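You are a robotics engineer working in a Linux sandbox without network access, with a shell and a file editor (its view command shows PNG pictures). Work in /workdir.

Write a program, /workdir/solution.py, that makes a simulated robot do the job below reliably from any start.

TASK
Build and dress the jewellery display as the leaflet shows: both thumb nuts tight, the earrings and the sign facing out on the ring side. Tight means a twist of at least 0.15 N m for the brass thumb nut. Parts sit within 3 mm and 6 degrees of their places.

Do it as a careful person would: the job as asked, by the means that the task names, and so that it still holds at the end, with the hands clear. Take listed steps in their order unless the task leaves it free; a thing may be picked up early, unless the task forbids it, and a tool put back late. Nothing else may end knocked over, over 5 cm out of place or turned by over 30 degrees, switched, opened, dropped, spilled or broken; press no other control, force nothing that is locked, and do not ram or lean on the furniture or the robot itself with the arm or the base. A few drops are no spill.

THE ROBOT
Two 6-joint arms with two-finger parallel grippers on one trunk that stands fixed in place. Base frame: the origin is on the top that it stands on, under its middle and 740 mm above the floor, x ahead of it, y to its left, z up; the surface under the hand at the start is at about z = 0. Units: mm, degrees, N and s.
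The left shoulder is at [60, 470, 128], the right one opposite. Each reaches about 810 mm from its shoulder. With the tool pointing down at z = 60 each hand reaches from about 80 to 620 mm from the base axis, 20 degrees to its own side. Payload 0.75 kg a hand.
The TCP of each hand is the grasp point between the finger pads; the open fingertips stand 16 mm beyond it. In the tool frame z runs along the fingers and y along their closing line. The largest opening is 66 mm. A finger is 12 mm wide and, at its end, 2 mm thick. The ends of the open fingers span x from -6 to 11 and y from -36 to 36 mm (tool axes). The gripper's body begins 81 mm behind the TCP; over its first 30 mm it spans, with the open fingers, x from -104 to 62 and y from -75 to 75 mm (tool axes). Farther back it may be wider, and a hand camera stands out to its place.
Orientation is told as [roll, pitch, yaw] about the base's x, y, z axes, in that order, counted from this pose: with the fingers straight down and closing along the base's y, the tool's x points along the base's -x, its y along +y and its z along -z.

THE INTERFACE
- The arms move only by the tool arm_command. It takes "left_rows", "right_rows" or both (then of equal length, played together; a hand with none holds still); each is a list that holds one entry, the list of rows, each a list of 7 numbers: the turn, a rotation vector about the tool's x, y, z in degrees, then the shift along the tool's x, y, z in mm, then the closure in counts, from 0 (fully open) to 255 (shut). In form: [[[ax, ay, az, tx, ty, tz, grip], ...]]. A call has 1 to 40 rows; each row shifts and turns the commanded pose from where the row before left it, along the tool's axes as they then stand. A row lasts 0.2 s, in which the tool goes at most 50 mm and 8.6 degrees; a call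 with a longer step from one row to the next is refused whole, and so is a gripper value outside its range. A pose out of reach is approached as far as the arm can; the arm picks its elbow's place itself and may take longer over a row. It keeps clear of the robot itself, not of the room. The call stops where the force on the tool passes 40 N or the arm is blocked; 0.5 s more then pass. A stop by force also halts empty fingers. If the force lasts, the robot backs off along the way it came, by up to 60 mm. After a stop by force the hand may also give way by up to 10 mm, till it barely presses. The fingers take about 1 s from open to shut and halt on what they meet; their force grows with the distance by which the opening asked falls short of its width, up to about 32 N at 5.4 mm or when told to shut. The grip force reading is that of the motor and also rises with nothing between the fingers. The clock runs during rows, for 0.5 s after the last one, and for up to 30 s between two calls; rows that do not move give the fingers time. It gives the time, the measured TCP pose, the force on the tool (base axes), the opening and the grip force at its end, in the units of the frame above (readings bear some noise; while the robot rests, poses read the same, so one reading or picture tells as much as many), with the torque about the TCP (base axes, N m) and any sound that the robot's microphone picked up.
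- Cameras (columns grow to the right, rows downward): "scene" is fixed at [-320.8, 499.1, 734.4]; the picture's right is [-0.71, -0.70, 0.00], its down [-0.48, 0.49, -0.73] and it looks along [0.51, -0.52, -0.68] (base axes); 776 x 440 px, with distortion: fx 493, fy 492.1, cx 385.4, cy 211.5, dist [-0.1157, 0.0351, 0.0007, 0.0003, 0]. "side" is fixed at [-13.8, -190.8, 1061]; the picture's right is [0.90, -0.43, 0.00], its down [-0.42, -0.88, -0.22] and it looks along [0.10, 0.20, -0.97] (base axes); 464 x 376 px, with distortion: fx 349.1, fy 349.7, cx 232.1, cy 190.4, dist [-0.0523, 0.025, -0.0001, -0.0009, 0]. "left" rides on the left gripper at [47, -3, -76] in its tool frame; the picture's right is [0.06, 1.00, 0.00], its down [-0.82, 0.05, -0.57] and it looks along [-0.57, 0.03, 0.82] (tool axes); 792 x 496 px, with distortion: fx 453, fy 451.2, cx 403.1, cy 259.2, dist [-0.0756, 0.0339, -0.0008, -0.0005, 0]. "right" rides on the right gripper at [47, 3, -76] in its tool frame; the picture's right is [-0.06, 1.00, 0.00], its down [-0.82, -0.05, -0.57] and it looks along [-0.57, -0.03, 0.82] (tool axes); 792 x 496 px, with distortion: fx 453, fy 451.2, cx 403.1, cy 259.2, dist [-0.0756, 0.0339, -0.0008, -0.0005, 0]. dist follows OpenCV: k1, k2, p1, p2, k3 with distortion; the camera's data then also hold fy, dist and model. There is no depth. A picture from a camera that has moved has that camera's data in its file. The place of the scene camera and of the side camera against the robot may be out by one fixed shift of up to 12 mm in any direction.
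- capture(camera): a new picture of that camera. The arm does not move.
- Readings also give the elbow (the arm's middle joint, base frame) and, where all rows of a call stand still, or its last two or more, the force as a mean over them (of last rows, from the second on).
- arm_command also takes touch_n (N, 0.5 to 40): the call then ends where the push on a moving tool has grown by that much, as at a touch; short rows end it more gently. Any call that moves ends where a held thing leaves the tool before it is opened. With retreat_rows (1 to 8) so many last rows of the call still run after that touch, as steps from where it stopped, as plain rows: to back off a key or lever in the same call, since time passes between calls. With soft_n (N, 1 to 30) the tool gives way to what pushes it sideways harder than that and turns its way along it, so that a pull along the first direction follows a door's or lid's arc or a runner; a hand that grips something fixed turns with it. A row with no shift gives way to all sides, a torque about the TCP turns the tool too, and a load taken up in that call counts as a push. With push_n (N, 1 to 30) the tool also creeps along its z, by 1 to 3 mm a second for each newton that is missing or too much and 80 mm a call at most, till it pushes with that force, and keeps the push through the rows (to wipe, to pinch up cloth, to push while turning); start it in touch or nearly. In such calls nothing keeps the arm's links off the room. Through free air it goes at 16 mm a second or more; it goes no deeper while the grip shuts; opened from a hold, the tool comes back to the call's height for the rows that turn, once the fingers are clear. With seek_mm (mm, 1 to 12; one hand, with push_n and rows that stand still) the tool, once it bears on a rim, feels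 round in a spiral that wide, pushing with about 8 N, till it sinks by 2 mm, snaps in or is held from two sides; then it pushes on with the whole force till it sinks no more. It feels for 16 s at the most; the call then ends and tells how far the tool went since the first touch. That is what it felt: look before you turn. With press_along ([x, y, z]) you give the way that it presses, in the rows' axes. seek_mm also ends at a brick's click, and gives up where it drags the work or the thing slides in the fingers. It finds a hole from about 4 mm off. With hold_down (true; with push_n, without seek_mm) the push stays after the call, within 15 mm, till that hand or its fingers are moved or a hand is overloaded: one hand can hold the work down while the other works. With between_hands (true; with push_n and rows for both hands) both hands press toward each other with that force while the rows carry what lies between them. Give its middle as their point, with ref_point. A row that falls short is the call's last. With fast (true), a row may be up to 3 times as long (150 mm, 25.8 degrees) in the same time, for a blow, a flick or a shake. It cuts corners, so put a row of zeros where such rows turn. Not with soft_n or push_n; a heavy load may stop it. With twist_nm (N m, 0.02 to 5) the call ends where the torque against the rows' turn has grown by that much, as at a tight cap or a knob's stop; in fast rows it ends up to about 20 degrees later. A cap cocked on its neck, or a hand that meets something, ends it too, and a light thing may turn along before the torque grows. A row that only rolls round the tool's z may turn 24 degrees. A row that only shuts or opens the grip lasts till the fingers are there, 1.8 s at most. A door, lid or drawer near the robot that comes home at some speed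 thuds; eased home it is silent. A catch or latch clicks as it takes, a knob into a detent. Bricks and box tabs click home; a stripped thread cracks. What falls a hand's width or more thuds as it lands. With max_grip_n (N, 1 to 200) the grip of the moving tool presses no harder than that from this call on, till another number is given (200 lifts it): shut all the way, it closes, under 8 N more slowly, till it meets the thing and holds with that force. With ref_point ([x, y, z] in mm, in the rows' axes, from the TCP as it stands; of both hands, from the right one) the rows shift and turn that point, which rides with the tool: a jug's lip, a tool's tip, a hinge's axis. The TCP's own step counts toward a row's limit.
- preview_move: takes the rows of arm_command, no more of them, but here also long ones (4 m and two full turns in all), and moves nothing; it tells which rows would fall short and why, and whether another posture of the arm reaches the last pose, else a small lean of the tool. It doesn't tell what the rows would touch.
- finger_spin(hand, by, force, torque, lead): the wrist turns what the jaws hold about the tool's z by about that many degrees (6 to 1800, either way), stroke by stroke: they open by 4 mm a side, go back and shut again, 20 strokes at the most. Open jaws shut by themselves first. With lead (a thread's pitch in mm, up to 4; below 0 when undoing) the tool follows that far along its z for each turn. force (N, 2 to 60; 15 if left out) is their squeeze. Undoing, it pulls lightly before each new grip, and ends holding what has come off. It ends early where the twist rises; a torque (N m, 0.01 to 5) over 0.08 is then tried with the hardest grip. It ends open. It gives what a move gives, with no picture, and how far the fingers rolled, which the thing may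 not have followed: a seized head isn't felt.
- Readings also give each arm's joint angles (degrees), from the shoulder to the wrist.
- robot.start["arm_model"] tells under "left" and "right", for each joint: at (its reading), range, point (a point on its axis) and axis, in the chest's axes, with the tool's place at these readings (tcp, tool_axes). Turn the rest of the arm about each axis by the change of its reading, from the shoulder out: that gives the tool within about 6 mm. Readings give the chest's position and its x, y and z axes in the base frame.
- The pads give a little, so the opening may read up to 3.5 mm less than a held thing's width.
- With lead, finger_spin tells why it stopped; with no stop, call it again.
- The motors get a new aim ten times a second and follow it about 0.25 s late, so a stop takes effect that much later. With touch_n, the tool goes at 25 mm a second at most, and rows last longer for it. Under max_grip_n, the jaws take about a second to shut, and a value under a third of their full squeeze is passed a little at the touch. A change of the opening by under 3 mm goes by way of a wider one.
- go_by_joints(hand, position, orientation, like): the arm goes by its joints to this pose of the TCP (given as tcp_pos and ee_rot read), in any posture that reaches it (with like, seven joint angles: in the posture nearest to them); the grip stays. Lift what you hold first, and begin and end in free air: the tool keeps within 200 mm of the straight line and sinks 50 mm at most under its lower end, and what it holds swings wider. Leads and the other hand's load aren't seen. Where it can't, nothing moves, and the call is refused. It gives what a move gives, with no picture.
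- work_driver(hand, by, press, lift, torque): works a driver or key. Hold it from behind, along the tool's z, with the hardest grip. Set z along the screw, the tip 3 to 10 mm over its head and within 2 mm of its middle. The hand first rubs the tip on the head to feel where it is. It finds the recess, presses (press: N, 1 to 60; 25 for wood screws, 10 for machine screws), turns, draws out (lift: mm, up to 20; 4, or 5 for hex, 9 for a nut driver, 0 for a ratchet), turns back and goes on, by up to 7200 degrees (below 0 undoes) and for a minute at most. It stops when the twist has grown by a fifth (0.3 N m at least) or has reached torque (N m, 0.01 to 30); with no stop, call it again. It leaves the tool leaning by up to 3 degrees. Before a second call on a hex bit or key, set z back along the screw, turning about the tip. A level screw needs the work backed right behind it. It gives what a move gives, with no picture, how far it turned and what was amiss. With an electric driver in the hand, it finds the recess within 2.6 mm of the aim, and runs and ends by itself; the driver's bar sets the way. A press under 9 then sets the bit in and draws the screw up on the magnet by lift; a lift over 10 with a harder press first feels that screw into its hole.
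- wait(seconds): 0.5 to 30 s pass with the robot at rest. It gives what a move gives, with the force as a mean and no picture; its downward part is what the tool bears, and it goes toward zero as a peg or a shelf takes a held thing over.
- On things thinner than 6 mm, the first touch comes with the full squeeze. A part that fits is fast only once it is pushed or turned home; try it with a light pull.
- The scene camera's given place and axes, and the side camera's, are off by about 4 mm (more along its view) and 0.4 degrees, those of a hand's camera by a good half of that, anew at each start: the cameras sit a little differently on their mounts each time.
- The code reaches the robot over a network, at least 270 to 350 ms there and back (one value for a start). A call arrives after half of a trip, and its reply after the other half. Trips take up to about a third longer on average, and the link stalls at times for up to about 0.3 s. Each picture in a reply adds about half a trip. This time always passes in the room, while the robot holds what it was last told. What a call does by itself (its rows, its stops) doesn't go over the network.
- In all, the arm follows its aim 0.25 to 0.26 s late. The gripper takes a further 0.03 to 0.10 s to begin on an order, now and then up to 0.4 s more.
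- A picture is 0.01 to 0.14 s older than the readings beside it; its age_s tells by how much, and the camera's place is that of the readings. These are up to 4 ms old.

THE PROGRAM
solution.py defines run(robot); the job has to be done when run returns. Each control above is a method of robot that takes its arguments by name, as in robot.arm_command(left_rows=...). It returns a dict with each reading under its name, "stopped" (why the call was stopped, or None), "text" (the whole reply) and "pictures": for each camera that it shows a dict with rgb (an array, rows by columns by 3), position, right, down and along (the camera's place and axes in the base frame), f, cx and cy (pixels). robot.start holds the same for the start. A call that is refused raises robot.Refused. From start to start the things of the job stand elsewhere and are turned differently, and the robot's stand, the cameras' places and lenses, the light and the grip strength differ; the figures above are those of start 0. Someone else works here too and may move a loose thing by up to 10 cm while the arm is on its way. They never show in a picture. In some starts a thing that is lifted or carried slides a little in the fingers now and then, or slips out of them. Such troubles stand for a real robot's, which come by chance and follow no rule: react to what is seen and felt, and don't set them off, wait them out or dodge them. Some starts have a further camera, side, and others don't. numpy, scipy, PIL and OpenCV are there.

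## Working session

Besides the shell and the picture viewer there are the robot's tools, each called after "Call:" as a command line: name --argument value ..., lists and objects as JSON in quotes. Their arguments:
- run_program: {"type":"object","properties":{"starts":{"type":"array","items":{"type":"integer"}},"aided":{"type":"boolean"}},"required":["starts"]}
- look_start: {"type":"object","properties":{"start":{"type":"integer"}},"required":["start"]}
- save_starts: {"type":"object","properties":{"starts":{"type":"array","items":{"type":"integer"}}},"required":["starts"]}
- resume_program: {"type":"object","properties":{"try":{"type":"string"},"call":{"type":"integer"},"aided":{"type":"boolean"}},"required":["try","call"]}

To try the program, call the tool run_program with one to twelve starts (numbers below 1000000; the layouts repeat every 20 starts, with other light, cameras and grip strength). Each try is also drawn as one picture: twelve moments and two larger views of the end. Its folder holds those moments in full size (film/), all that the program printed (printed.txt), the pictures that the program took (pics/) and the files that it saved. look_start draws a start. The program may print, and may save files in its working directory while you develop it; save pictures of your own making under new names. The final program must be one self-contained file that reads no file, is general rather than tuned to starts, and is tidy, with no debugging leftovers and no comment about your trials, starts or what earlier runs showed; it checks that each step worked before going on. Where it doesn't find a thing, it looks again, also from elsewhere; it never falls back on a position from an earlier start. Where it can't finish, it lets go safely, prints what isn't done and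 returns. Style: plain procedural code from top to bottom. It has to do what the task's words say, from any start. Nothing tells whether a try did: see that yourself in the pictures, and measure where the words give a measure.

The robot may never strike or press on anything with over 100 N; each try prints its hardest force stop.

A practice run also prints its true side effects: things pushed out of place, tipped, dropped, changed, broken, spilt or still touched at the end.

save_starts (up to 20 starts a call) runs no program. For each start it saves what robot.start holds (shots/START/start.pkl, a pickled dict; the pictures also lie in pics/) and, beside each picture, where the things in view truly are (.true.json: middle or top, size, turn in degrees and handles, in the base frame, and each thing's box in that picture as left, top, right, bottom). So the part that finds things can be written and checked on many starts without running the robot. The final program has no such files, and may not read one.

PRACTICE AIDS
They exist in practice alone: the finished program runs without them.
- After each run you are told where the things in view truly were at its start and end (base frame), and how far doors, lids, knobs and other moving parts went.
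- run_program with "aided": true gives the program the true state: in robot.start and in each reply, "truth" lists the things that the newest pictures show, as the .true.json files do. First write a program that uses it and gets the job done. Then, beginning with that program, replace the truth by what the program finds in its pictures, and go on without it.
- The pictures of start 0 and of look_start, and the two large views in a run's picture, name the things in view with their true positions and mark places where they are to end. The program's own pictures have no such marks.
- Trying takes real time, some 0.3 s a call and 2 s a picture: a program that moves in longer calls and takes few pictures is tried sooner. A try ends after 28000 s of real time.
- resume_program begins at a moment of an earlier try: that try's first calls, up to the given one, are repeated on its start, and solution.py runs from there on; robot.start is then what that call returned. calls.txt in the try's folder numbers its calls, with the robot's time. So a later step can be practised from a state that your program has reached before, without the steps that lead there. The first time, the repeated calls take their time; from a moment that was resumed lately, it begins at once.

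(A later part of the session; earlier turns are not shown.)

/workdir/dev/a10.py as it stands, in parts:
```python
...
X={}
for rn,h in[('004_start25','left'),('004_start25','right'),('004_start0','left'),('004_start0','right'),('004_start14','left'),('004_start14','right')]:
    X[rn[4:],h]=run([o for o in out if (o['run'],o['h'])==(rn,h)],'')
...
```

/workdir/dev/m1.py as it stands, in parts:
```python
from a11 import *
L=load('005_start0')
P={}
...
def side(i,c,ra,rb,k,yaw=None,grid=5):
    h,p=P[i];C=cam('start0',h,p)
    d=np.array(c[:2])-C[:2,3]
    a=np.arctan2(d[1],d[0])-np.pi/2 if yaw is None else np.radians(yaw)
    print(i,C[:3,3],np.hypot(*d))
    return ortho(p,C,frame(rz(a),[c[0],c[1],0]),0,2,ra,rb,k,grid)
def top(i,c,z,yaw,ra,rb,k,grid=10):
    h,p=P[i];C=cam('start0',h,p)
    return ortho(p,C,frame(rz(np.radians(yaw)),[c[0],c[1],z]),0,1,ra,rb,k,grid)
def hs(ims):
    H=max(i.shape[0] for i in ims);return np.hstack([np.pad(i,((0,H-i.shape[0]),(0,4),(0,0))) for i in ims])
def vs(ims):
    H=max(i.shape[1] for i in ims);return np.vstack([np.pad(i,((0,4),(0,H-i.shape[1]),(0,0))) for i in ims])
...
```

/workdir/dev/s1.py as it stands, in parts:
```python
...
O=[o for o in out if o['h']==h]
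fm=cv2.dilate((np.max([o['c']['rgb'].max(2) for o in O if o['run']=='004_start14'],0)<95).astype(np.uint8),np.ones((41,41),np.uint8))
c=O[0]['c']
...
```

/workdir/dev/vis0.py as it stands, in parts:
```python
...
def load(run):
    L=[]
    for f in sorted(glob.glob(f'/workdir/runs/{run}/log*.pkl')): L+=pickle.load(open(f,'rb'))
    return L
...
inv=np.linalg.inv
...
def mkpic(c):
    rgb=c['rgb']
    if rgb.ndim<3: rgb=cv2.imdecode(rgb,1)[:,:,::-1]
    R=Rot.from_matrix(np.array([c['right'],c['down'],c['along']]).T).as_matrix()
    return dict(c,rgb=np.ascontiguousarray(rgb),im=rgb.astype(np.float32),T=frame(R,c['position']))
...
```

View /workdir/v/a.png

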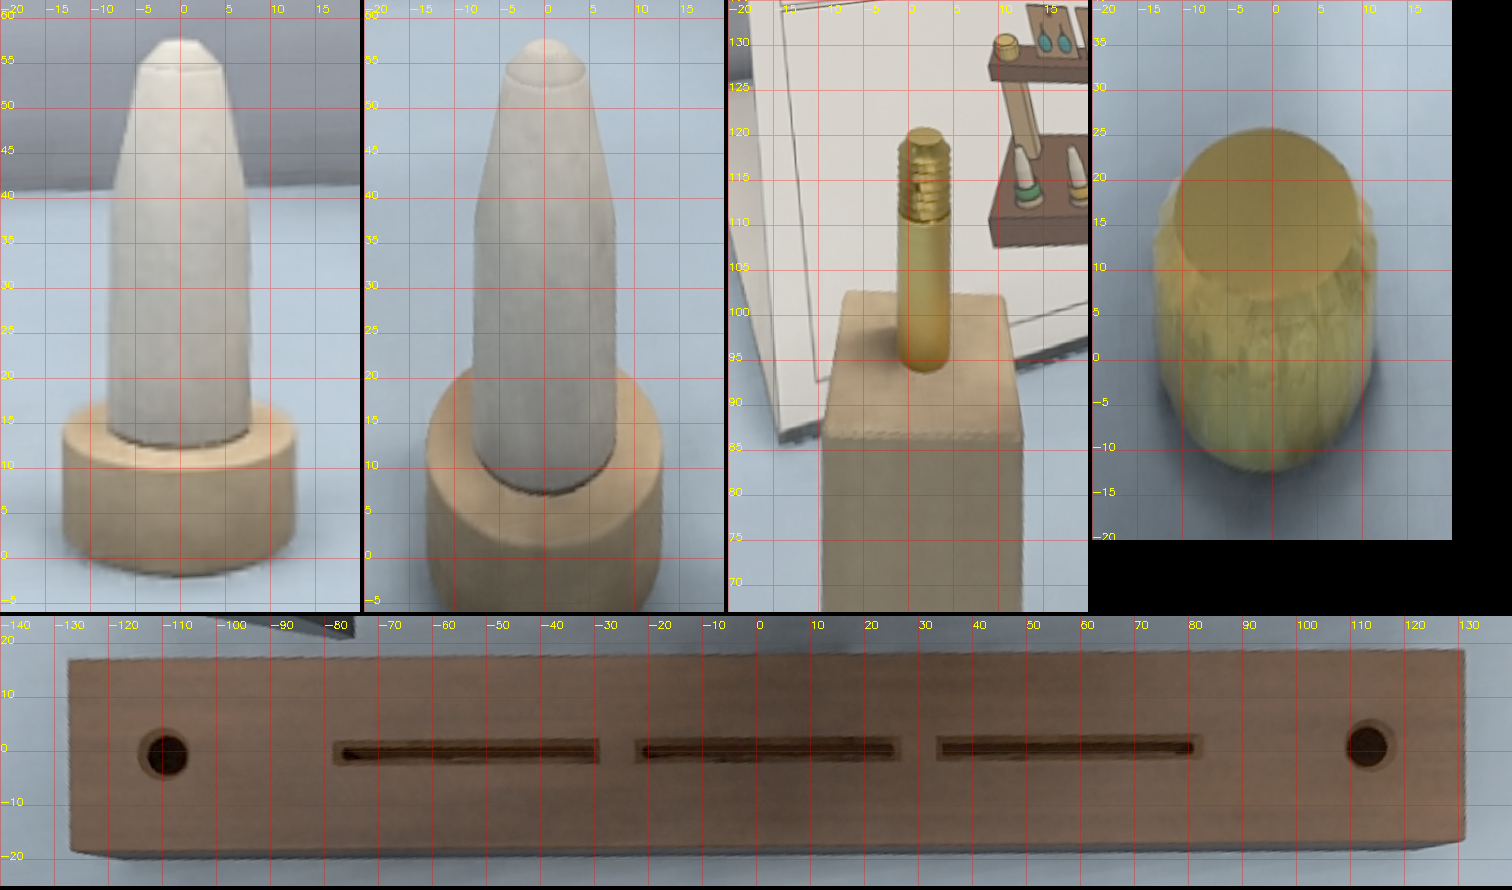

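```bash
cd /workdir/dev; cat > m2.py <<'E'
from m1 import *
a=hs([top(95,[331,302],9,-110,(-20,20),(20,-20),10,5),side(90,[331,302],(-20,20),(25,-15),10),side(138,[241,-291],(-35,35),(85,5),6,-89),side(156,[241,-291],(-20,20),(100,20),6,1)])
b=hs([top(152,[206,-334],18,-89,(-110,110),(80,-60),3.3),top(156,[206,-334],18,-89,(-110,110),(80,-80),3.3)])
cv2.imwrite('../v/a.png',vs([a,b]))
E
python m2.py
```

```text
90 [252.8  326.43  79.26] 81.92296495661031
138 [ 197.98 -294.07  150.54] 43.125653890134146
156 [ 241.9  -316.08  188.6 ] 25.09241577710229
```

View /workdir/v/a.png

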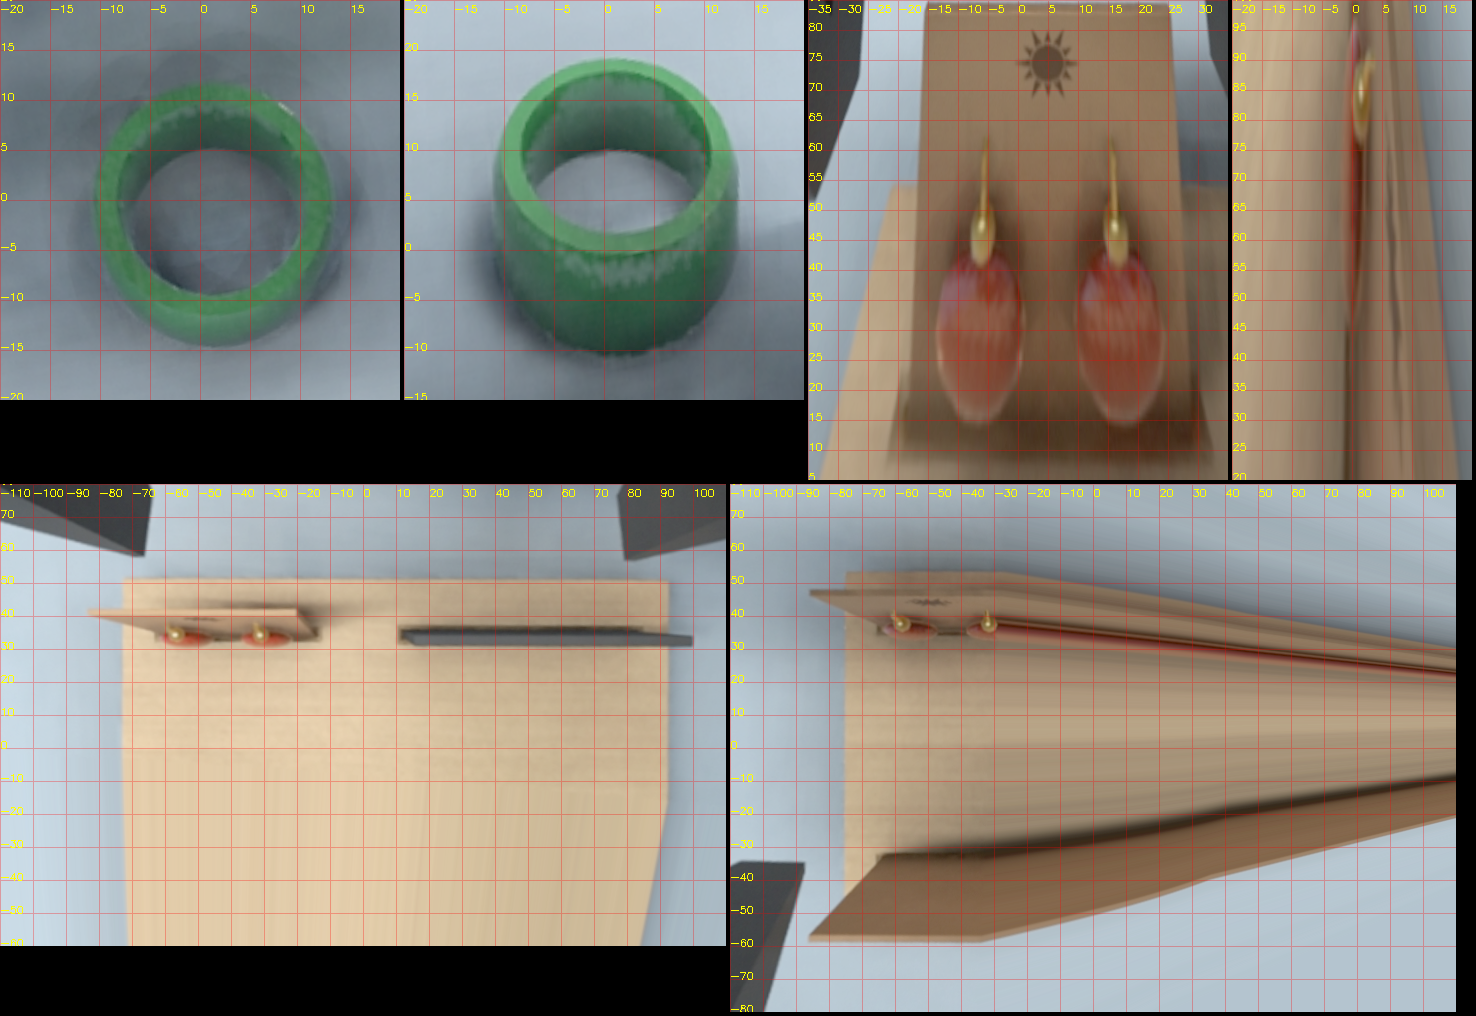

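```bash
cd /workdir; df -h . | tail -1; cat dev/e5.py | head -20; ls runs/007_start25/pics | grep png | tr '\n' ' '; python - <<'E'
import cv2,numpy as np,glob
fs=sorted(glob.glob('runs/007_start25/pics/*left.png'))[1:9]
ims=[(255*(cv2.imread(f)/255)**.5).astype(np.uint8) for f in [fs[0],fs[2],fs[4],fs[7]]]
for im in ims:
    for x in range(0,792,100): cv2.putText(im,str(x),(x,12),0,.4,(0,0,255)); cv2.line(im,(x,0),(x,20),(0,0,255))
    for y in range(100,496,100): cv2.putText(im,str(y),(0,y),0,.4,(0,0,255)); cv2.line(im,(0,y),(20,y),(0,0,255))
cv2.imwrite('v/a.png',np.vstack([np.hstack(ims[:2]),np.hstack(ims[2:])]))
E
```

```text
/dev/vda        252G  2.0G   80G   3% /
def run(robot):
    init(robot)
    try:
        move('right',[380,-250,200],rpy(0,0,20))
        move('left',[250,640,130],rpy(0,20,40),still=2)
        for g in(0,60,110,150,185,215,240,255):
            r=move('left',S['left'][0],grip=g,still=2);snap('left');print(g,r['left_width'],r['left_gripper_force'],end='; ')
        move('left',[330,110,200],rpy(0,0,-90),grip=0)
        move('right',[330,-90,250],rpy(0,-50,90),still=3)
        for y in(-90,0,-45,90):
            move('left',[330,110,200],rpy(0,0,y),still=2);snap('right')
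        move('left',[330,110,200],rpy(0,0,90),grip=240,still=2);snap('right')
    finally: dump()
000_left.png 000_right.png 000_scene.png 000_side.png 005_left.png 007_left.png 010_left.png 012_left.png 014_left.png 017_left.png 019_left.png 021_left.png 027_right.png 029_right.png 032_right.png 035_right.png 037_right.png 
```

View /workdir/v/a.png

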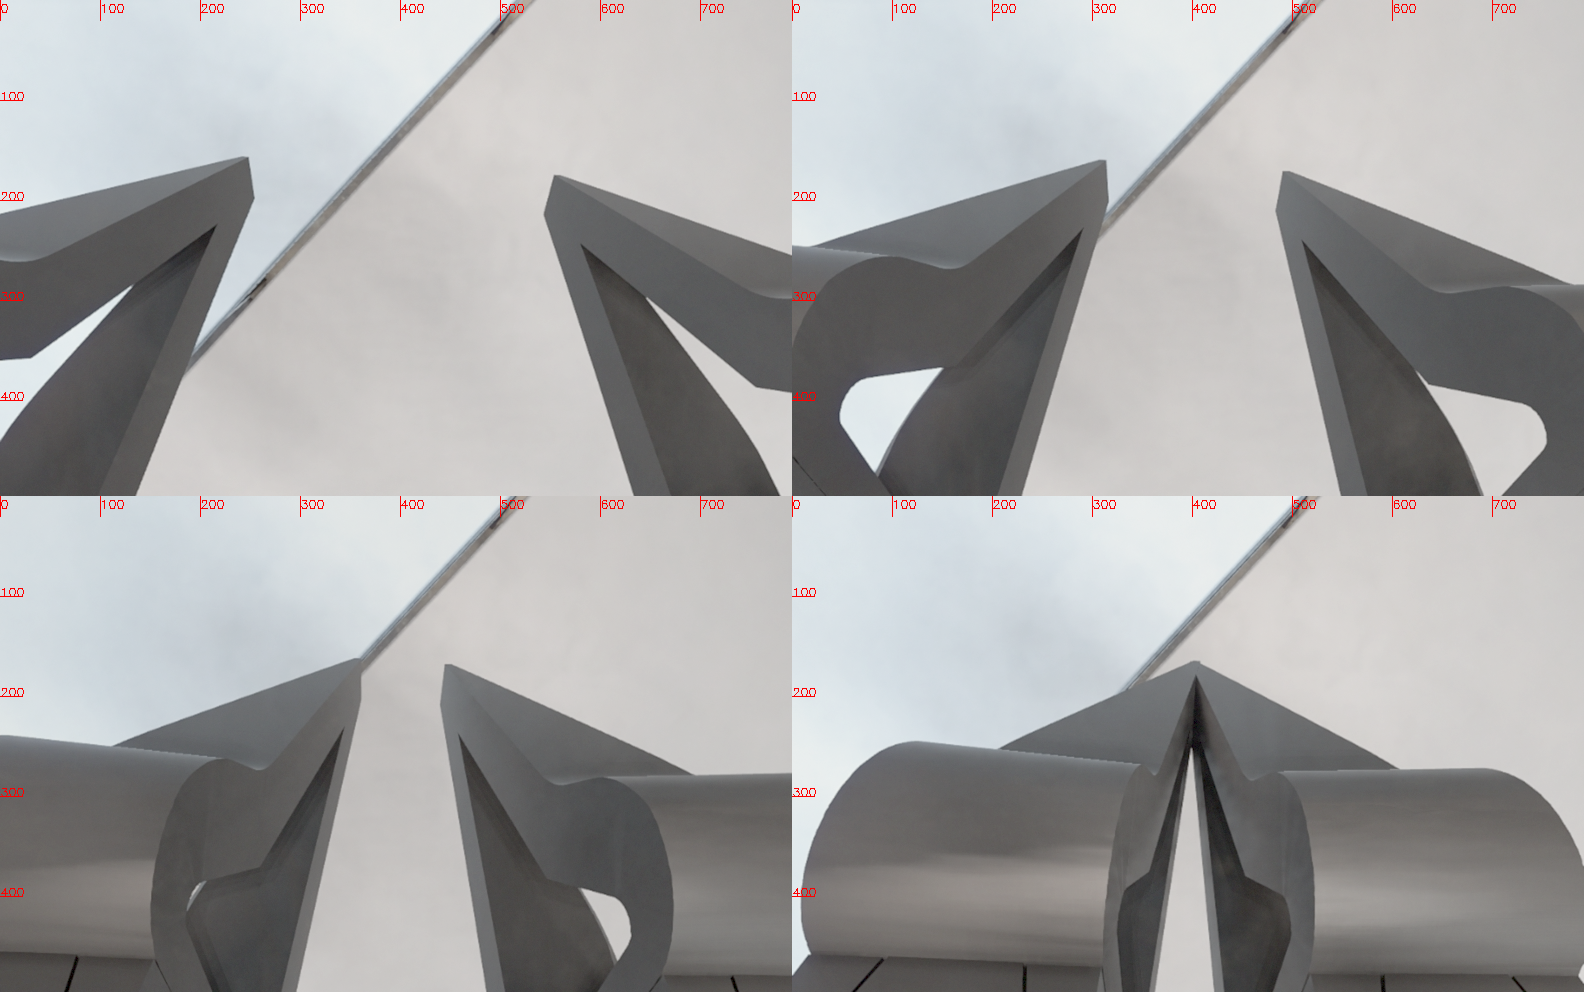

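```bash
cd /workdir/dev; cat e4.py; cat a9.py | head -40; python a9.py 2>&1 | tail -30
```

```text
def jrows(h,qs,tag):
    p0,Ra,g=S[h];rows=[]
    for q in qs:
        p,R=fk(h,q);rows.append([*map(float,Rot.from_matrix(Ra.T@R).as_rotvec(degrees=True)),*map(float,Ra.T@(p-p0)),g]);p0,Ra=p,R
    S[h]=[p0,Ra,g]
    return rows
PAT={'none':[0],'d1':[2,-1.5,1.2,-.9,.6,-.3,0],'d2':[1.5,1.5,-1.2,-1.2,.9,.9,-.6,-.6,.3,.3,0],'step':[2.5,2.5,2.5,0],'ramp':[3,3,2.25,1.5,.75,0],
 'long':[(-1)**k*a for k,a in enumerate(np.linspace(2,0,16))],'big':[(-1)**k*a for k,a in enumerate(np.linspace(3.5,0,14))],'small':[(-1)**k*a for k,a in enumerate(np.linspace(1.3,0.3,11))]+[0]}
def run(robot):
    init(robot)
    rng=np.random.default_rng(0);D=np.radians([.3,-.8,-.6,.35,.3,.4])
    try:
        move('right',[380,-170,170],rpy(0,0,20))
        move('left',[330,110,170],rpy(0,0,-50),still=5)
        q0={h:ik(h,S[h][0],S[h][1]) for h in SIDE}
        for name,pat in PAT.items():
            for k in range(12):
                dq=np.radians(rng.uniform(-.3,.3,6))
                note(name,robot.arm_command(**{h+'_rows':[jrows(h,[q0[h]+dq+a*D for a in pat],name)] for h in SIDE}))
    finally: dump()
from a3 import *
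import sys
L=load(sys.argv[1])
for h in SIDE:
  for tag in dict.fromkeys(d['tag'] for d in L[3:]):
    E=[];J=[]
    for d in L:
        if d['tag']!=tag: continue
        q=ik(h,*d['cmd'][h]);m=np.array(d[h+'_joint angles'])[[0,1,3,4,5,6]]*[-SIDE[h],1,1,-SIDE[h],1,-SIDE[h]]
        E.append((d[h+'_tcp_pos']-d['cmd'][h][0])@rz(q[0]));J.append(m-np.degrees(q))
    print(h,tag,np.mean(E,0),'sd',np.std(E,0),'  J',np.mean(J,0),np.std(J,0))
Traceback (most recent call last):
  File "/workdir/dev/a9.py", line 3, in <module>
    L=load(sys.argv[1])
           ~~~~~~~~^^^
IndexError: list index out of range
```

```bash
cd /workdir/dev; python a9.py 006_start25; python - <<'E'
import sys;sys.path.insert(0,'/workdir/dev')
from vis0 import *
L=load('006_start25');print(L[5]['text'])
for r in ['003_start0','004_start0','004_start14','004_start25','005_start0']:
    for d in load(r):
        if d.get('stopped'): print(r,d['stopped'],'|',d['text'][:300].replace('\n',' '));break
E
```

```text
left none [-1.35  1.06  0.96] sd [0.84 0.87 1.71]   J [-0.03 -0.27  0.24  0.37  0.06 -0.15] [0.12 0.16 0.19 0.17 0.19 0.18]
left d1 [-0.18  0.43 -1.15] sd [0.94 1.15 1.16]   J [-0.04  0.07  0.14  0.25 -0.05 -0.  ] [0.15 0.12 0.24 0.06 0.23 0.11]
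left d2 [-0.48  0.12 -3.21] sd [0.81 0.61 1.04]   J [-0.08  0.21  0.3   0.24 -0.11 -0.12] [0.08 0.12 0.13 0.07 0.17 0.11]
left step [-0.16  3.52  6.34] sd [0.73 0.61 0.62]   J [ 0.27 -0.67 -0.18  0.41  0.16  0.22] [0.09 0.16 0.28 0.1  0.18 0.14]
left ramp [0.49 3.27 3.83] sd [0.46 0.46 0.66]   J [ 0.23 -0.51  0.02  0.4  -0.24  0.17] [0.06 0.12 0.12 0.08 0.14 0.14]
left long [-0.34  0.16 -2.27] sd [0.85 0.76 1.16]   J [-0.08  0.09  0.28  0.2  -0.19 -0.15] [0.1  0.11 0.2  0.06 0.24 0.1 ]
right none [-0.73  0.74  1.84] sd [0.99 0.98 1.92]   J [ 0.01 -0.23 -0.    0.23  0.21 -0.14] [0.12 0.19 0.2  0.15 0.23 0.19]
right d1 [ 0.03  0.18 -0.18] sd [0.81 1.01 0.94]   J [-0.08  0.08 -0.07  0.24  0.13 -0.12] [0.13 0.15 0.18 0.1  0.17 0.11]
right d2 [ 0.06 -0.22 -2.19] sd [0.59 0.83 0.82]   J [-0.13  0.32 -0.04  0.2   0.15 -0.22] [0.14 0.12 0.16 0.13 0.19 0.13]
right step [1.26 2.39 5.55] sd [0.67 0.79 0.98]   J [ 0.15 -0.38 -0.5   0.34  0.16  0.1 ] [0.13 0.11 0.27 0.14 0.21 0.14]
right ramp [1.28 1.75 5.89] sd [0.43 0.52 0.65]   J [ 0.08 -0.38 -0.56  0.35  0.21  0.05] [0.07 0.12 0.2  0.1  0.17 0.1 ]
right long [-0.06 -0.53 -0.38] sd [0.71 0.46 0.84]   J [-0.16  0.04  0.01  0.21  0.06 -0.22] [0.06 0.14 0.16 0.06 0.15 0.09]
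clock: 7.9
left_tcp_pos: [329.6, 113.3, 170.9]
left_ee_rot: [0.5, 0.3, -49.9]
left_wrist_force: [-2.3, 3.3, -0.8]
left_wrist_torque: [0.07, -0.01, -0.03]
left_width: 66.0
left_gripper_force: 0.1
left_joint angles: [53.1, 18.0, 0.0, 76.6, -0.5, 85.8, 3.3]
left_elbow: [149.0, 349.3, 395.8]
right_tcp_pos: [377.1, -170.2, 172.8]
right_ee_rot: [0.0, 0.3, 20.3]
right_wrist_force: [-4.2, -3.8, -1.5]
right_wrist_torque: [0.11, -0.05, -0.01]
right_width: 66.0
right_gripper_force: 0.0
right_joint angles: [43.4, 15.8, 0.0, 79.6, 0.1, 85.0, 23.0]
right_elbow: [162.7, -374.7, 399.9]
left joints allow a turn about the tool's z of: [170.0, -170.0]
right joints allow a turn about the tool's z of: [150.0, -190.0]
chest position: [-0.0, 0.0, 127.9]
chest axes: [[1.0, 0.0, 0.0], [0.0, 1.0, 0.0], [0.0, 0.0, 1.0]]
004_start0 stopped in row 8 (right hand): the arm was blocked; the commanded pose is now the measured one | clock: 4.9 left_tcp_pos: [229.0, 377.9, 259.3] left_ee_rot: [-0.5, -0.5, -19.6] left_wrist_force: [-1.3, 0.0, -0.4] left_wrist_torque: [0.03, -0.07, 0.08] left_width: 65.9 left_gripper_force: 0.1 left_joint angles: [28.1, -31.5, 0.0, 113.1, 0.5, 98.0, 8.5] left_elbow: [-34.9, 519.1, 415.3] right_tcp
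004_start25 stopped in row 8 (right hand): the arm was blocked (upper arm on something outside); the commanded pose is now the measured one | clock: 4.8 left_tcp_pos: [229.7, 377.9, 259.7] left_ee_rot: [-0.3, -0.7, -19.7] left_wrist_force: [-1.1, -0.6, -0.1] left_wrist_torque: [0.06, 0.05, 0.06] left_width: 66.0 left_gripper_force: 0.1 left_joint angles: [28.2, -31.5, 0.0, 113.0, 0.2, 97.8, 8.5] left_elbow: [-36.6, 520.1, 414.7] right_tcp
005_start0 stopped in row 4 (right hand): the arm was blocked (upper arm on something outside); the commanded pose is now the measured one | clock: 203.7 left_tcp_pos: [296.9, 301.4, 218.5] left_ee_rot: [-0.2, -0.3, -29.9] left_wrist_force: [0.1, -0.5, 0.1] left_wrist_torque: [-0.08, -0.07, -0.01] left_width: 65.9 left_gripper_force: 0.2 left_joint angles: [35.3, -13.0, 0.0, 106.0, 0.2, 86.7, 5.4] left_elbow: [53.3, 478.3, 434.1] right_t
```

```bash
cd /workdir/dev; cat > c1.py <<'E'
from vis0 import *
def ref(rgb):
    p=cv2.resize(rgb,None,fx=.125,fy=.125,interpolation=cv2.INTER_AREA).reshape(-1,3)+1.
    m=p.mean(0)
    p=p[p[:,1]>.5*np.percentile(p[:,1],95)]
    b=np.log(p[:,2]/p[:,0]);t=p[b>np.percentile(b,97)-.1]
    return np.r_[np.median(np.log(t[:,[0,2]]/t[:,[1]]),0),np.percentile(t[:,1],80),len(t),m]
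for r in['004_start14','005_start0']:
    L=load(r)
    for h in('left',):
        print(r,h)
        for d in [d for d in L if h in d['pictures']][::2]: print(ref(mkpic(d['pictures'][h])['rgb']))
E
python c1.py
```

```text
004_start14 left
[  -0.12    0.07  194.   2035.    117.53  119.17  118.53]
[  -0.11    0.06  187.   2040.    101.     99.39   97.42]
[  -0.11    0.06  203.   1745.    119.5   118.51  115.6 ]
[  -0.11    0.06  181.   1980.    100.42   98.46   95.85]
[  -0.11    0.06  189.   2401.    109.79  111.52  111.24]
[  -0.12    0.07  182.   1628.    103.12   99.98   96.41]
[  -0.12    0.06  207.   1745.    119.42  118.2   115.25]
[  -0.11    0.07  178.   1658.    109.44  106.79  102.97]
[  -0.12    0.06  182.   1562.    104.98  102.32   98.49]
[  -0.11    0.06  199.   1669.    107.84  104.62  101.01]
[  -0.11    0.06  192.   1958.    106.89  104.78  101.96]
[  -0.11    0.06  181.   1389.     96.39   92.27   87.95]
[  -0.12    0.06  205.   1492.    118.7   114.89  110.34]
[  -0.11    0.06  190.   1236.    108.63  103.68   98.33]
[  -0.11    0.07  196.   2622.    120.95  124.86  125.76]
[  -0.11    0.06  193.   1771.    101.52   97.86   94.32]
005_start0 left
[  -0.12    0.09  170.   2686.    107.7   113.76  118.1 ]
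[  -0.12    0.09  176.   1924.     94.04   92.75   91.93]
[  -0.12    0.09  173.   1575.     85.01   81.45   79.13]
[  -0.13    0.1   161.   3905.     95.04  107.19  116.81]
[  -0.13    0.09  164.   3900.     94.27  107.31  116.88]
[  -0.13    0.09  159.   2293.     92.86   94.96   95.7 ]
[  -0.13    0.09  166.   1868.     71.51   71.75   72.29]
[  -0.13    0.09  178.   2094.     77.53   83.76   88.59]
```

```bash
mkdir -p /workdir/src; cd /workdir/src; cat > a_geom.py <<'E'
"""Builds and dresses the jewellery display with two arms.

The arms are calibrated on the display base, every part is found by fitting its
shape to the pictures, and each part is then carried to its place, set in and
checked there. Lengths are in mm, angles in degrees, poses are 4 x 4 matrices.
"""
from itertools import product
from types import SimpleNamespace as Record

import cv2
import numpy as np
from numpy.linalg import inv, norm
from scipy.spatial import ConvexHull
from scipy.spatial.transform import Rotation

X, Y, Z = 0, 1, 2


# ---------------------------------------------------------------------------
# Poses
# ---------------------------------------------------------------------------

def shift(x=0.0, y=0.0, z=0.0):
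    place = np.stack(np.broadcast_arrays(x, y, z), -1)
    pose = np.tile(np.eye(4), place.shape[:-1] + (1, 1))
    pose[..., :3, 3] = place
    return pose


def turn(axis, degrees):
    angle = np.radians(degrees)
    pose = np.tile(np.eye(4), np.shape(angle) + (1, 1))
    i, j = (axis + 1) % 3, (axis + 2) % 3
    pose[..., i, i] = pose[..., j, j] = np.cos(angle)
    pose[..., j, i], pose[..., i, j] = np.sin(angle), -np.sin(angle)
    return pose


def from_twist(twist):
    """Pose from a shift followed by a rotation vector."""
    pose = shift(*twist[:3])
    pose[:3, :3] = Rotation.from_rotvec(twist[3:], degrees=True).as_matrix()
    return pose


def to_twist(pose):
    return np.r_[pose[:3, 3], Rotation.from_matrix(pose[:3, :3]).as_rotvec(degrees=True)]


def carry(pose, points):
    """Points (n x 3) moved by a pose, or by each of a stack of poses."""
    return np.asarray(points, float) @ np.swapaxes(pose[..., :3, :3], -1, -2) + pose[..., None, :3, 3]


def heading(pose):
    return np.degrees(np.arctan2(pose[1, 0], pose[0, 0]))


def lean(pose):
    return np.degrees(np.arccos(np.clip(pose[2, 2], -1, 1)))


def wrapped(angle, period=360):
    return (angle + period / 2) % period - period / 2


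def world(node):
    """Pose in the base frame of a thing, hand or picture; each may ride on another."""
    return node.pose if node.on is None else world(node.on) @ node.pose


def rides_on(node, carrier):
    return node is not None and (node is carrier or rides_on(node.on, carrier))


def attach(node, carrier):
    """Let a node ride on another from now on, without moving it."""
    node.pose = world(node) if carrier is None else inv(world(carrier)) @ world(node)
    node.on = carrier


E
cat > b_model.py <<'E'
# ---------------------------------------------------------------------------
# Shapes: each is a set of convex solids, with its origin under its middle
# ---------------------------------------------------------------------------

# Colours against the table's: log red/green, log blue/green, log brightness, then their spreads.
COLOURS = {
    "table": (0.00, 0.00, -0.3, 0.06, 0.06, 0.60),
    "walnut": (0.52, -0.33, -1.2, 0.14, 0.12, 0.45),
    "beech": (0.29, -0.36, -0.45, 0.08, 0.10, 0.45),
    "white": (0.15, -0.14, -0.2, 0.05, 0.05, 0.45),
    "brass": (0.35, -1.10, -0.8, 0.12, 0.45, 0.55),
    "kraft": (0.45, -0.50, -0.7, 0.10, 0.12, 0.45),
    "black": (0.08, -0.05, -2.0, 0.20, 0.20, 0.70),
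    "jade": (-0.90, -0.60, -1.0, 0.50, 0.30, 0.60),
    "amber": (0.60, -1.40, -0.8, 0.12, 0.60, 0.55),
    "amethyst": (0.60, 0.60, -1.5, 0.25, 0.35, 0.70),
    "turquoise": (-0.90, -0.10, -0.7, 0.50, 0.15, 0.60),
    "carnelian": (1.30, -0.40, -1.6, 0.40, 0.30, 0.70),
    "lapis": (-0.40, 0.70, -1.5, 0.35, 0.35, 0.70),
}


def block(xs, ys, zs):
    return np.array(list(product(xs, ys, zs)), float)


def circle(radius, z, x=0.0, y=0.0):
    angles = np.arange(32) * np.pi / 16
    radius = radius * 1.002
    return np.c_[x + radius * np.cos(angles), y + radius * np.sin(angles), np.full(32, z)]


def lathe(*profile):
    return np.vstack([circle(radius, z) for radius, z in profile])


def oblong(length, width, z, x=0.0, y=0.0):
    return np.array([[x + i * length / 2, y + j * width / 2, z] for i, j in ((1, -1), (1, 1), (-1, 1), (-1, -1))])


def make_shape(solids, mouths=(), step=2.0):
    """Points along the edges of the solids (colour, corners) and round the mouths of their holes."""
    edges, hulls, boxes = [], [], []
    for colour, corners in solids:
        hull = ConvexHull(corners)
        hulls.append(np.unique(hull.equations.round(4), axis=0))
        boxes.append((corners.min(0), corners.max(0)))
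        for face, neighbours in enumerate(hull.neighbors):
            for k, other in enumerate(neighbours):
                one, two = hull.equations[face, :3], hull.equations[other, :3]
                if face < other and one @ two < 0.9999:
                    edges.append((*corners[np.delete(hull.simplices[face], k)], one, two, one + two, colour))
    up = np.array([0.0, 0.0, 1.0])
    for loop in mouths:
        for a, b in zip(loop, np.roll(loop, -1, 0)):
            edges.append((a, b, up, up, np.cross(up, b - a), solids[0][0]))
    rows = []
    for a, b, one, two, outward, colour in edges:
        count = max(1, round(norm(b - a) / step))
        sharp = one is two or one @ two < 0.5
        rows += [(a + (b - a) * (k + 0.5) / count, (b - a) / count, (one, two), outward / norm(outward),
                  sharp, list(COLOURS).index(colour)) for k in range(count)]
    points, along, faces, outward, sharp, colour = map(np.array, zip(*rows))
    low, high = points.min(0), points.max(0)
    return Record(points=points, along=along, faces=faces, outward=outward, sharp=sharp, colour=colour,
                  hulls=hulls, boxes=np.array(boxes), middle=(low + high) / 2, radius=norm(high - low) / 2,
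                  corners=np.vstack([corners for _, corners in solids]))


def finger_shape(side):
    """One finger, with y counted from its tip's inner face."""
    wedge = np.array([[6, 0, 16], [-5, 0, 16], [6, 1.5, 16], [-5, 1.5, 16],
                      [16, 4, -25], [-25, 4, -25], [16, 21, -25], [-25, 21, -25]], float)
    knuckle = np.array([[x, y, z] for y in (5, 27) for x, z in
                        ((14, -22), (23, -33), (28, -44), (28, -75), (-31, -75), (-31, -38), (-25, -22))], float)
    return [make_shape([("black", corners * [1, side, 1])]) for corners in (wedge, knuckle)]


BASE_TOP = 26.0
HOLES = [(-100, -34), (-45, -34), (10, -34)]
SIGN_SLOT = (82, -34)
SOCKETS = [(-112, 36), (112, 36)]
CARD_SLOTS = [-56, 0, 56]
POST_BODY = 95.0

SHAPES = {
    "base": make_shape([("walnut", block((-135, 135), (-62, 62), (3, BASE_TOP)))],
                       [circle(14.6, BASE_TOP, *at) for at in HOLES] + [oblong(73.4, 6, BASE_TOP, *SIGN_SLOT)]
                       + [oblong(23.2, 23.2, BASE_TOP, *at) for at in SOCKETS], step=4),
    "shelf": make_shape([("walnut", block((-130, 130), (-18, 18), (0, 16)))],
                        [circle(5, 16, x) for x, _ in SOCKETS] + [oblong(49.6, 5, 16, x) for x in CARD_SLOTS], step=3),
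    "cone": make_shape([("beech", lathe((13, 0), (13, 12))),
                        ("white", lathe((8, 12), (8, 36), (4.5, 52), (2, 55)))]),
    "post": make_shape([("beech", block((-10, 10), (-10, 10), (0, POST_BODY))),
                        ("brass", lathe((3, POST_BODY), (3, 117.8), (1.9, 119)))], step=2.5),
    "nut": make_shape([("brass", lathe((11.5, 0), (12.3, 1), (12.3, 14), (10, 17)))]),
    "sign": make_shape([("black", block((-35, 35), (-1.5, 1.5), (0, 46)))]),
    "card": make_shape([("kraft", block((-23, 23), (-0.8, 0.8), (0, 66)))]),
    "rack": make_shape([("beech", block((-83, 83), (-52, 52), (0, 18)))], step=4),
    **{stone: make_shape([(stone, lathe((11.4, 0), (12.3, 2.5), (12.3, 6.5), (11.4, 9)))], [circle(9.5, 9)])
       for stone in ("jade", "amber", "amethyst")},
}


E
cat > c_vision.py <<'E'
# ---------------------------------------------------------------------------
# Pictures, and fitting shapes to them
# ---------------------------------------------------------------------------

def tint(rgb):
    logs = np.log(rgb + 4.0)
    return np.stack([logs[..., 0] - logs[..., 1], logs[..., 2] - logs[..., 1], logs[..., 1]], -1)


def table_tint(rgb):
    """The table's colour as this camera renders it: that of the bluest of the bright pixels."""
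    tints = tint(cv2.resize(rgb, None, fx=0.125, fy=0.125, interpolation=cv2.INTER_AREA)).reshape(-1, 3)
    tints = tints[tints[:, 2] > np.percentile(tints[:, 2], 95) - 0.5]
    blueness = tints[:, 1] - tints[:, 0]
    tints = tints[blueness > np.percentile(blueness, 97) - 0.08]
    return np.r_[np.median(tints[:, :2], 0), np.percentile(tints[:, 2], 80)]


def likeness(tints, colour):
    """How well tints match a colour (its number in COLOURS), from 0 to 1."""
    entry = np.array(list(COLOURS.values()), np.float32)[colour]
    distance = (((tints - entry[..., :3]) / entry[..., 3:]) ** 2).sum(-1)
    return 1 / (1 + (distance / 2.5) ** 3)


def make_picture(data, white, pose, on=None):
    return Record(rgb=data["rgb"], white=white, pose=pose, on=on, screens=[], maps={},
                  focal=np.array([data["f"], data.get("fy", data["f"])]),
                  centre=np.array([data["cx"], data["cy"]]), dist=data.get("dist", [0] * 5))


def to_pixels(picture, points):
    """Pixels of points given in the base frame, and whether each is within the picture."""
    x, y, z = np.moveaxis(carry(inv(world(picture)), points), -1, 0)
    x, y = x / np.maximum(z, 1), y / np.maximum(z, 1)
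    k1, k2, p1, p2, _ = picture.dist
    r = np.minimum(x * x + y * y, 2)
    gain = 1 + k1 * r + k2 * r * r
    pixels = np.stack([x * gain + 2 * p1 * x * y + p2 * (r + 2 * x * x),
                       y * gain + 2 * p2 * x * y + p1 * (r + 2 * y * y)], -1) * picture.focal + picture.centre
    size = np.array(picture.rgb.shape[1::-1])
    return pixels, (z > 10) & (np.abs(pixels - size / 2) < size / 2 - 4).all(-1)


def sample(image, pixels):
    pixels = pixels.astype(np.float32)
    return cv2.remap(image, pixels[..., 0], pixels[..., 1], cv2.INTER_LINEAR, borderMode=cv2.BORDER_REPLICATE)


def hidden_by(thing, eye, points, margin):
    """Which points the thing, grown by the margin, hides from the eye."""
    into = inv(world(thing))
    eye, points = carry(into, [eye])[0], carry(into, points)
    sight = (points - eye) / norm(points - eye, axis=1, keepdims=True)
    near = norm(np.cross(sight, thing.shape.middle - eye), axis=1) < thing.shape.radius + 3
    hidden = np.zeros(len(points), bool)
    for planes in thing.shape.hulls if near.any() else ():
        at_eye = planes[:, :3] @ eye + planes[:, 3] - margin
        at_point = points[near] @ planes[:, :3].T + planes[:, 3] - margin
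        crossing = at_eye / (at_eye - at_point + 1e-9)
        enter = np.where(at_eye > 0, np.where(at_point > 0, 2, crossing), 0).max(1)
        leave = np.where((at_eye <= 0) & (at_point > 0), crossing, 1).min(1)
        hidden[near] |= enter < leave
    return hidden


def edges_in_view(thing, picture):
    """The thing's outline and sharp edges that face the camera, and which of their points can be seen."""
    shape, pose, eye = thing.shape, world(thing), world(picture)[:3, 3]
    facing = np.einsum("nfk,nk->nf", shape.faces, carry(inv(pose), [eye]) - shape.points) > 0
    outline = facing[:, 0] != facing[:, 1]
    index = np.flatnonzero(outline | (facing[:, 0] & shape.sharp))
    index = index[~hidden_by(thing, eye, carry(pose, shape.points[index] + 0.4 * shape.outward[index]), 0.0)]
    points = carry(pose, shape.points[index])
    pixels, seen = to_pixels(picture, points)
    along = to_pixels(picture, points + 0.1 * shape.along[index] @ pose[:3, :3].T)[0] - pixels
    outward = to_pixels(picture, points + 0.1 * shape.outward[index] @ pose[:3, :3].T)[0] - pixels
    normals = along[:, ::-1] * [1, -1] / (norm(along, axis=1, keepdims=True) + 1e-9)
    normals *= np.where((normals * outward).sum(1) < 0, -1, 1)[:, None]
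    for other in picture.screens:
        if other.name != thing.name and seen.any():
            seen[seen] = ~hidden_by(other, eye, points[seen], 0.8)
    return Record(points=points, pixels=pixels, normals=normals, seen=seen, outline=outline[index],
                  length=10 * norm(along, axis=1), colour=shape.colour[index])


def edge_candidates(thing, picture, reach):
    """For each edge point in sight, the likeliest steps in the picture within reach (pixels) across the edge."""
    view = edges_in_view(thing, picture)
    edges = Record(**{key: value[view.seen] for key, value in vars(view).items()})
    count = len(edges.points)
    edges.share = edges.length.sum() / (view.length.clip(max=20).sum() + 1e-6)
    edges.offsets = edges.weights = np.zeros((count, 4))
    if count == 0:
        return edges
    steps = np.arange(-reach - 3, reach + 4)
    across = edges.pixels[:, None] + steps[:, None] * edges.normals[:, None]
    aside = (edges.normals[:, ::-1] * [1, -1])[:, None]
    image = picture.rgb.astype(np.float32)
    profile = np.mean([sample(image, across + k * aside) for k in (-1.5, -0.5, 0.5, 1.5)], 0)
    slope = norm(profile[:, 3:-1] - profile[:, 1:-3], axis=2)
    before, peak, after = slope[:, :-2], slope[:, 1:-1], slope[:, 2:]
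    contrast = (peak / (0.07 * profile[:, 3:-3].mean(2) + 3)) ** 2
    match = likeness(tint(profile) - picture.white, edges.colour[:, None])
    weights = ((peak >= before) & (peak > after)) * contrast / (1 + contrast)
    weights = weights * (0.3 + 0.7 * match[:, :-6]) * (1 - 0.5 * match[:, 6:])
    offsets = steps[3:-3] + 0.5 * (before - after) / np.minimum(before - 2 * peak + after, -1e-3)
    best = np.argsort(-weights, 1)[:, :4]
    edges.weights = np.take_along_axis(weights, best, 1)
    edges.offsets = np.where(edges.weights > 0, np.take_along_axis(offsets, best, 1), 0)
    return edges


def edge_rates(edges, thing, picture, free):
    """How many pixels each edge point moves across its edge for each twist component of each free node."""
    nudged = to_pixels(picture, edges.points[:, None] + 0.01 * np.eye(3))[0]
    gradient = ((nudged - edges.pixels[:, None]) * edges.normals[:, None]).sum(2) * 100
    columns = []
    for node, _ in free:
        pose = world(node)
        local = gradient @ pose[:3, :3]
        sign = int(rides_on(thing, node)) - int(rides_on(picture, node))
        columns.append(sign * np.c_[local, np.radians(np.cross(carry(inv(pose), edges.points), local))])
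    return np.hstack(columns)


def fit(things, pictures, free, reaches=(14, 7, 3)):
    """Move the free nodes, each a (node, spread of its twist), till the things' edges lie on the pictures'.

    Several guesses within the spread are refined side by side, and the one that explains most edges wins.
    """
    spread = np.concatenate([sd for _, sd in free]).astype(float)
    origins = [node.pose for node, _ in free]
    state, information = np.zeros(len(spread)), np.eye(len(spread))
    random = np.random.default_rng(0)
    for reach in reaches:
        found = [(edge_candidates(thing, picture, reach), thing, picture) for thing in things for picture in pictures]
        rates = np.vstack([edge_rates(*entry, free) for entry in found]) * spread
        if len(rates) < 6:
            break
        offsets = np.vstack([edges.offsets for edges, _, _ in found]) + (rates @ state)[:, None]
        weights = np.vstack([edges.weights for edges, _, _ in found])
        worth = np.concatenate([edges.length.clip(max=8) / 8 * (0.5 + 0.5 * edges.outline) for edges, _, _ in found])
        scatter = random.normal(size=(40 if reach > 3 else 1, len(spread)))
        scatter *= np.minimum(1.5, 0.5 * reach / (np.sqrt((rates ** 2).mean(0)) + 1e-9))
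        scatter[0] = 0
        guesses = state + scatter
        for blur in np.geomspace(max(1.2, reach / 4), 1.2 if reach > 7 else 0.7, 9):
            misses = offsets - (guesses @ rates.T)[..., None]
            belief = weights * np.exp(-0.5 * (misses / blur) ** 2)
            total = belief.sum(2) + 0.1
            pull = belief * (worth / total)[..., None] / blur ** 2
            normal = np.swapaxes(rates * pull.sum(2)[..., None], 1, 2) @ rates + np.eye(len(spread))
            guesses = np.linalg.solve(normal, ((pull * offsets).sum(2) @ rates)[..., None])[..., 0]
        best = np.argmax(np.log(total) @ worth - 0.5 * (guesses ** 2).sum(1))
        state, information = guesses[best], normal[best]
        for (node, _), origin, twist in zip(free, origins, (state * spread).reshape(-1, 6)):
            node.pose = origin @ from_twist(twist)
    return inv(information) * np.outer(spread, spread)


def support(thing, pictures):
    """The share of the thing's outline in sight that the pictures bear out, and how much of it is in sight."""
    found = [edge_candidates(thing, picture, 3) for picture in pictures]
    borne = sum((e.weights * (np.abs(e.offsets) < 1.6)).max(1) @ (e.length * e.outline) for e in found)
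    return borne / (sum(e.length @ e.outline for e in found) + 10), max(e.share for e in found)


E
cat > ../dev/core.py <<'E'
import glob,pickle,sys,os,json
for _f in sorted(glob.glob('/workdir/src/[a-y]_*.py')): exec(compile(open(_f).read(),_f,'exec'))
np.set_printoptions(suppress=True,linewidth=200,precision=2)
def draw(pic,things,k=1,gam=.7,box=None):
    im=(255*(pic.rgb[:,:,::-1]/255)**gam).astype(np.uint8)
    x0,y0,x1,y1=box or (0,0,im.shape[1],im.shape[0])
    im=cv2.resize(im[y0:y1,x0:x1],None,fx=k,fy=k,interpolation=cv2.INTER_CUBIC if k>1 else cv2.INTER_AREA)
    for t in things:
        e=edge_candidates(t,pic,3)
        ok=(e.weights*(np.abs(e.offsets)<1.6)).max(1)
        for p,o in zip(e.pixels,ok):
            c=(0,255,0) if o>.5 else (0,255,255) if o>.2 else (0,0,255)
            cv2.circle(im,tuple(int(v) for v in (((p-[x0,y0])+.5)*k-.5)*16),14,c,-1,cv2.LINE_AA,4)
    return im
def hs(ims):
    H=max(i.shape[0] for i in ims);return np.hstack([np.pad(i,((0,H-i.shape[0]),(0,3),(0,0))) for i in ims])
def vs(ims):
    H=max(i.shape[1] for i in ims);return np.vstack([np.pad(i,((0,3),(0,H-i.shape[1]),(0,0))) for i in ims])
def grid(ims,n,out='/workdir/v/a.png'): cv2.imwrite(out,vs([hs(ims[i:i+n]) for i in range(0,len(ims),n)]))
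def campose(c):
    T=shift(*c['position']);T[:3,:3]=Rotation.from_matrix(np.array([c['right'],c['down'],c['along']]).T).as_matrix();return T
def truths(s):
    T={}
    for f in glob.glob(f'/workdir/shots/{s%20}/pics/*.true.json'):
        for t in json.load(open(f))['things']: T[(t['name'],tuple(t['centre']))]=t
    return [T[k] for k in sorted(T)]
def mount0(s):
    T=shift(47.2,-3*s,-75.9);T[:3,:3]=Rotation.from_matrix(np.array([[.06*s,.9982,0],[-.817,.049*s,-.5746],[-.5736,.0345*s,.8184]]).T).as_matrix();return T
E
cd ../dev; cat > f1.py <<'E'
from core import *
from vis0 import load,mkpic
from scipy.optimize import least_squares
# finger outline: three segments per finger; fit vertices + per-camera mount
obs=[]
for s in range(20):
    st=pickle.load(open(f'/workdir/shots/{s}/start.pkl','rb'))
    for h,sd in(('left',1),('right',-1)): obs.append((len(obs),sd,st[h+'_width'],st['pictures'][h]))
print([o[2] for o in obs])
L=load('007_start25')
for i,d in enumerate(L):
    if i and 'left' in d['pictures'] and L[i-1]['left_width']>8: obs.append((40,1,L[i-1]['left_width'],mkpic(d['pictures']['left'])))
print([o[2] for o in obs[40:]])
V=np.array([[16,21,-25],[6,1.5,16],[6,0,16],[-5,0,16],[-25,4,-25.]])
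M=np.zeros((41,6))
P=[make_picture(o[3],table_tint(o[3]['rgb']),mount0(o[1])) for o in obs]
SEG=[(1,0,np.linspace(.06,.7,12)),(2,3,np.linspace(.2,.8,5)),(3,4,np.linspace(.06,.8,12))]
def pts(V,w):
    a=np.vstack([V[i]+(V[j]-V[i])*t[:,None] for i,j,t in SEG]);d=np.vstack([(V[j]-V[i])+0*t[:,None] for i,j,t in SEG])
    w=66 if w>65 else w
    a=a+[0,w/2,0]
    return np.vstack([a,a*[1,-1,1]]),np.vstack([d,d*[1,-1,1]])
for reach in(30,12,4,3):
    E=[]
    for o,p in zip(obs,P):
        p.pose=from_twist(M[o[0]])@mount0(o[1]);a,d=pts(V,o[2]);uv,ok=to_pixels(p,a);t=to_pixels(p,a+d*.01)[0]-uv;n=t[:,::-1]*[1,-1]/norm(t,axis=1)[:,None]
        s=np.arange(-reach-2,reach+3);pr=sample(cv2.GaussianBlur(p.rgb.astype(np.float32),(0,0),.7),uv[:,None]+s[:,None]*n[:,None]).mean(2)
        g=np.abs(pr[:,2:]-pr[:,:-2]);gl=np.abs(np.log(pr[:,2:]+5)-np.log(pr[:,:-2]+5));k=(g if reach<5 else gl)[:,1:-1].argmax(1)+1;r=np.arange(len(k))
        off=s[k+1]+np.clip(.5*(g[r,k-1]-g[r,k+1])/np.minimum(g[r,k-1]-2*g[r,k]+g[r,k+1],-1e-3),-1,1)
        E.append((uv+off[:,None]*n,n,ok))
    def res(x):
        v=x[:15].reshape(5,3);m=x[15:].reshape(41,6);r=[]
        for o,p,(uv,n,ok) in zip(obs,P,E):
            p.pose=from_twist(m[o[0]])@mount0(o[1]);r.append(((to_pixels(p,pts(v,o[2])[0])[0]-uv)*n).sum(1)[ok])
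        return np.r_[np.concatenate(r),(m/[1.5,1.5,1.5,.25,.25,.25]).ravel()*.15,(v[[0,4],2]+25)*5,(v[[1,3],2]-v[2,2])*5,(v[1,0]-v[2,0])*.5]
    x=np.r_[V.ravel(),M.ravel()];r0=res(x);J=np.stack([(res(x+e*1e-4)-r0)*1e4 for e in np.eye(len(x))],1);dx=0*x
    for k in range(8):
        w=1/(1+((r0+J@dx)/(reach/5))**2);dx=-np.linalg.solve(J.T@(J*w[:,None])+1e-4*np.eye(len(x)),J.T@(w*r0))
    x=x+dx;V=x[:15].reshape(5,3);M=x[15:].reshape(41,6);print(reach,np.median(np.abs(res(x)[:-260])))
print(V);print(M.mean(0),M.std(0))
Xc=pickle.load(open('X.pkl','rb'))
for k,i in((('start0','left'),0),(('start0','right'),1),(('start14','left'),28),(('start14','right'),29),(('start25','left'),40)): print(k,Xc[k][18:24],M[i])
E
time python f1.py
```

```text
[65.9, 66.3, 66.2, 66.1, 66.2, 66.0, 66.0, 65.9, 66.0, 66.0, 66.0, 66.2, 65.6, 66.1, 66.0, 65.9, 66.0, 65.6, 66.1, 66.1, 66.0, 66.0, 66.0, 66.1, 66.0, 65.8, 65.7, 66.0, 66.0, 66.1, 66.4, 65.9, 66.0, 66.0, 65.9, 66.2, 66.3, 65.8, 65.9, 66.1]
[66.0, 50.2, 37.9, 27.0, 18.0, 9.7]
30 1.3846237958411665
12 0.35850547109982556
4 0.1398117765166611
3 0.11504190100024747
[[ 17.4   17.02 -25.  ]
 [  8.63   3.51  14.88]
 [  8.59   0.13  14.88]
 [ -0.87  -0.01  14.93]
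 [-15.3    3.99 -25.  ]]
[ 0.04  0.29 -0.29 -0.18 -0.82 -0.34] [1.62 1.84 3.69 1.4  2.05 2.37]
('start0', 'left') [-0.9  -1.27  0.91  0.37 -0.08 -0.01] [-0.45 -1.4  -1.27  0.18  0.13  0.03]
('start0', 'right') [-2.84 -3.35  2.87 -0.24  0.07 -0.  ] [-1.67 -1.32  3.31 -0.03  0.2   0.2 ]
('start14', 'left') [-0.9   2.02 -5.33  0.29  0.16  0.02] [ 0.15  1.88 -5.44  0.07  0.18 -0.19]
('start14', 'right') [-0.61  0.62  0.95 -0.05 -0.    0.  ] [-0.19  0.59 -0.67  0.19  0.24  0.  ]
('start25', 'left') [ 0.54  0.2   0.49 -0.24  0.04 -0.  ] [ 0.91  0.63 -0.38 -0.22  0.75 -0.23]
real	0m10.014s
user	0m10.380s
sys	0m0.243s
```

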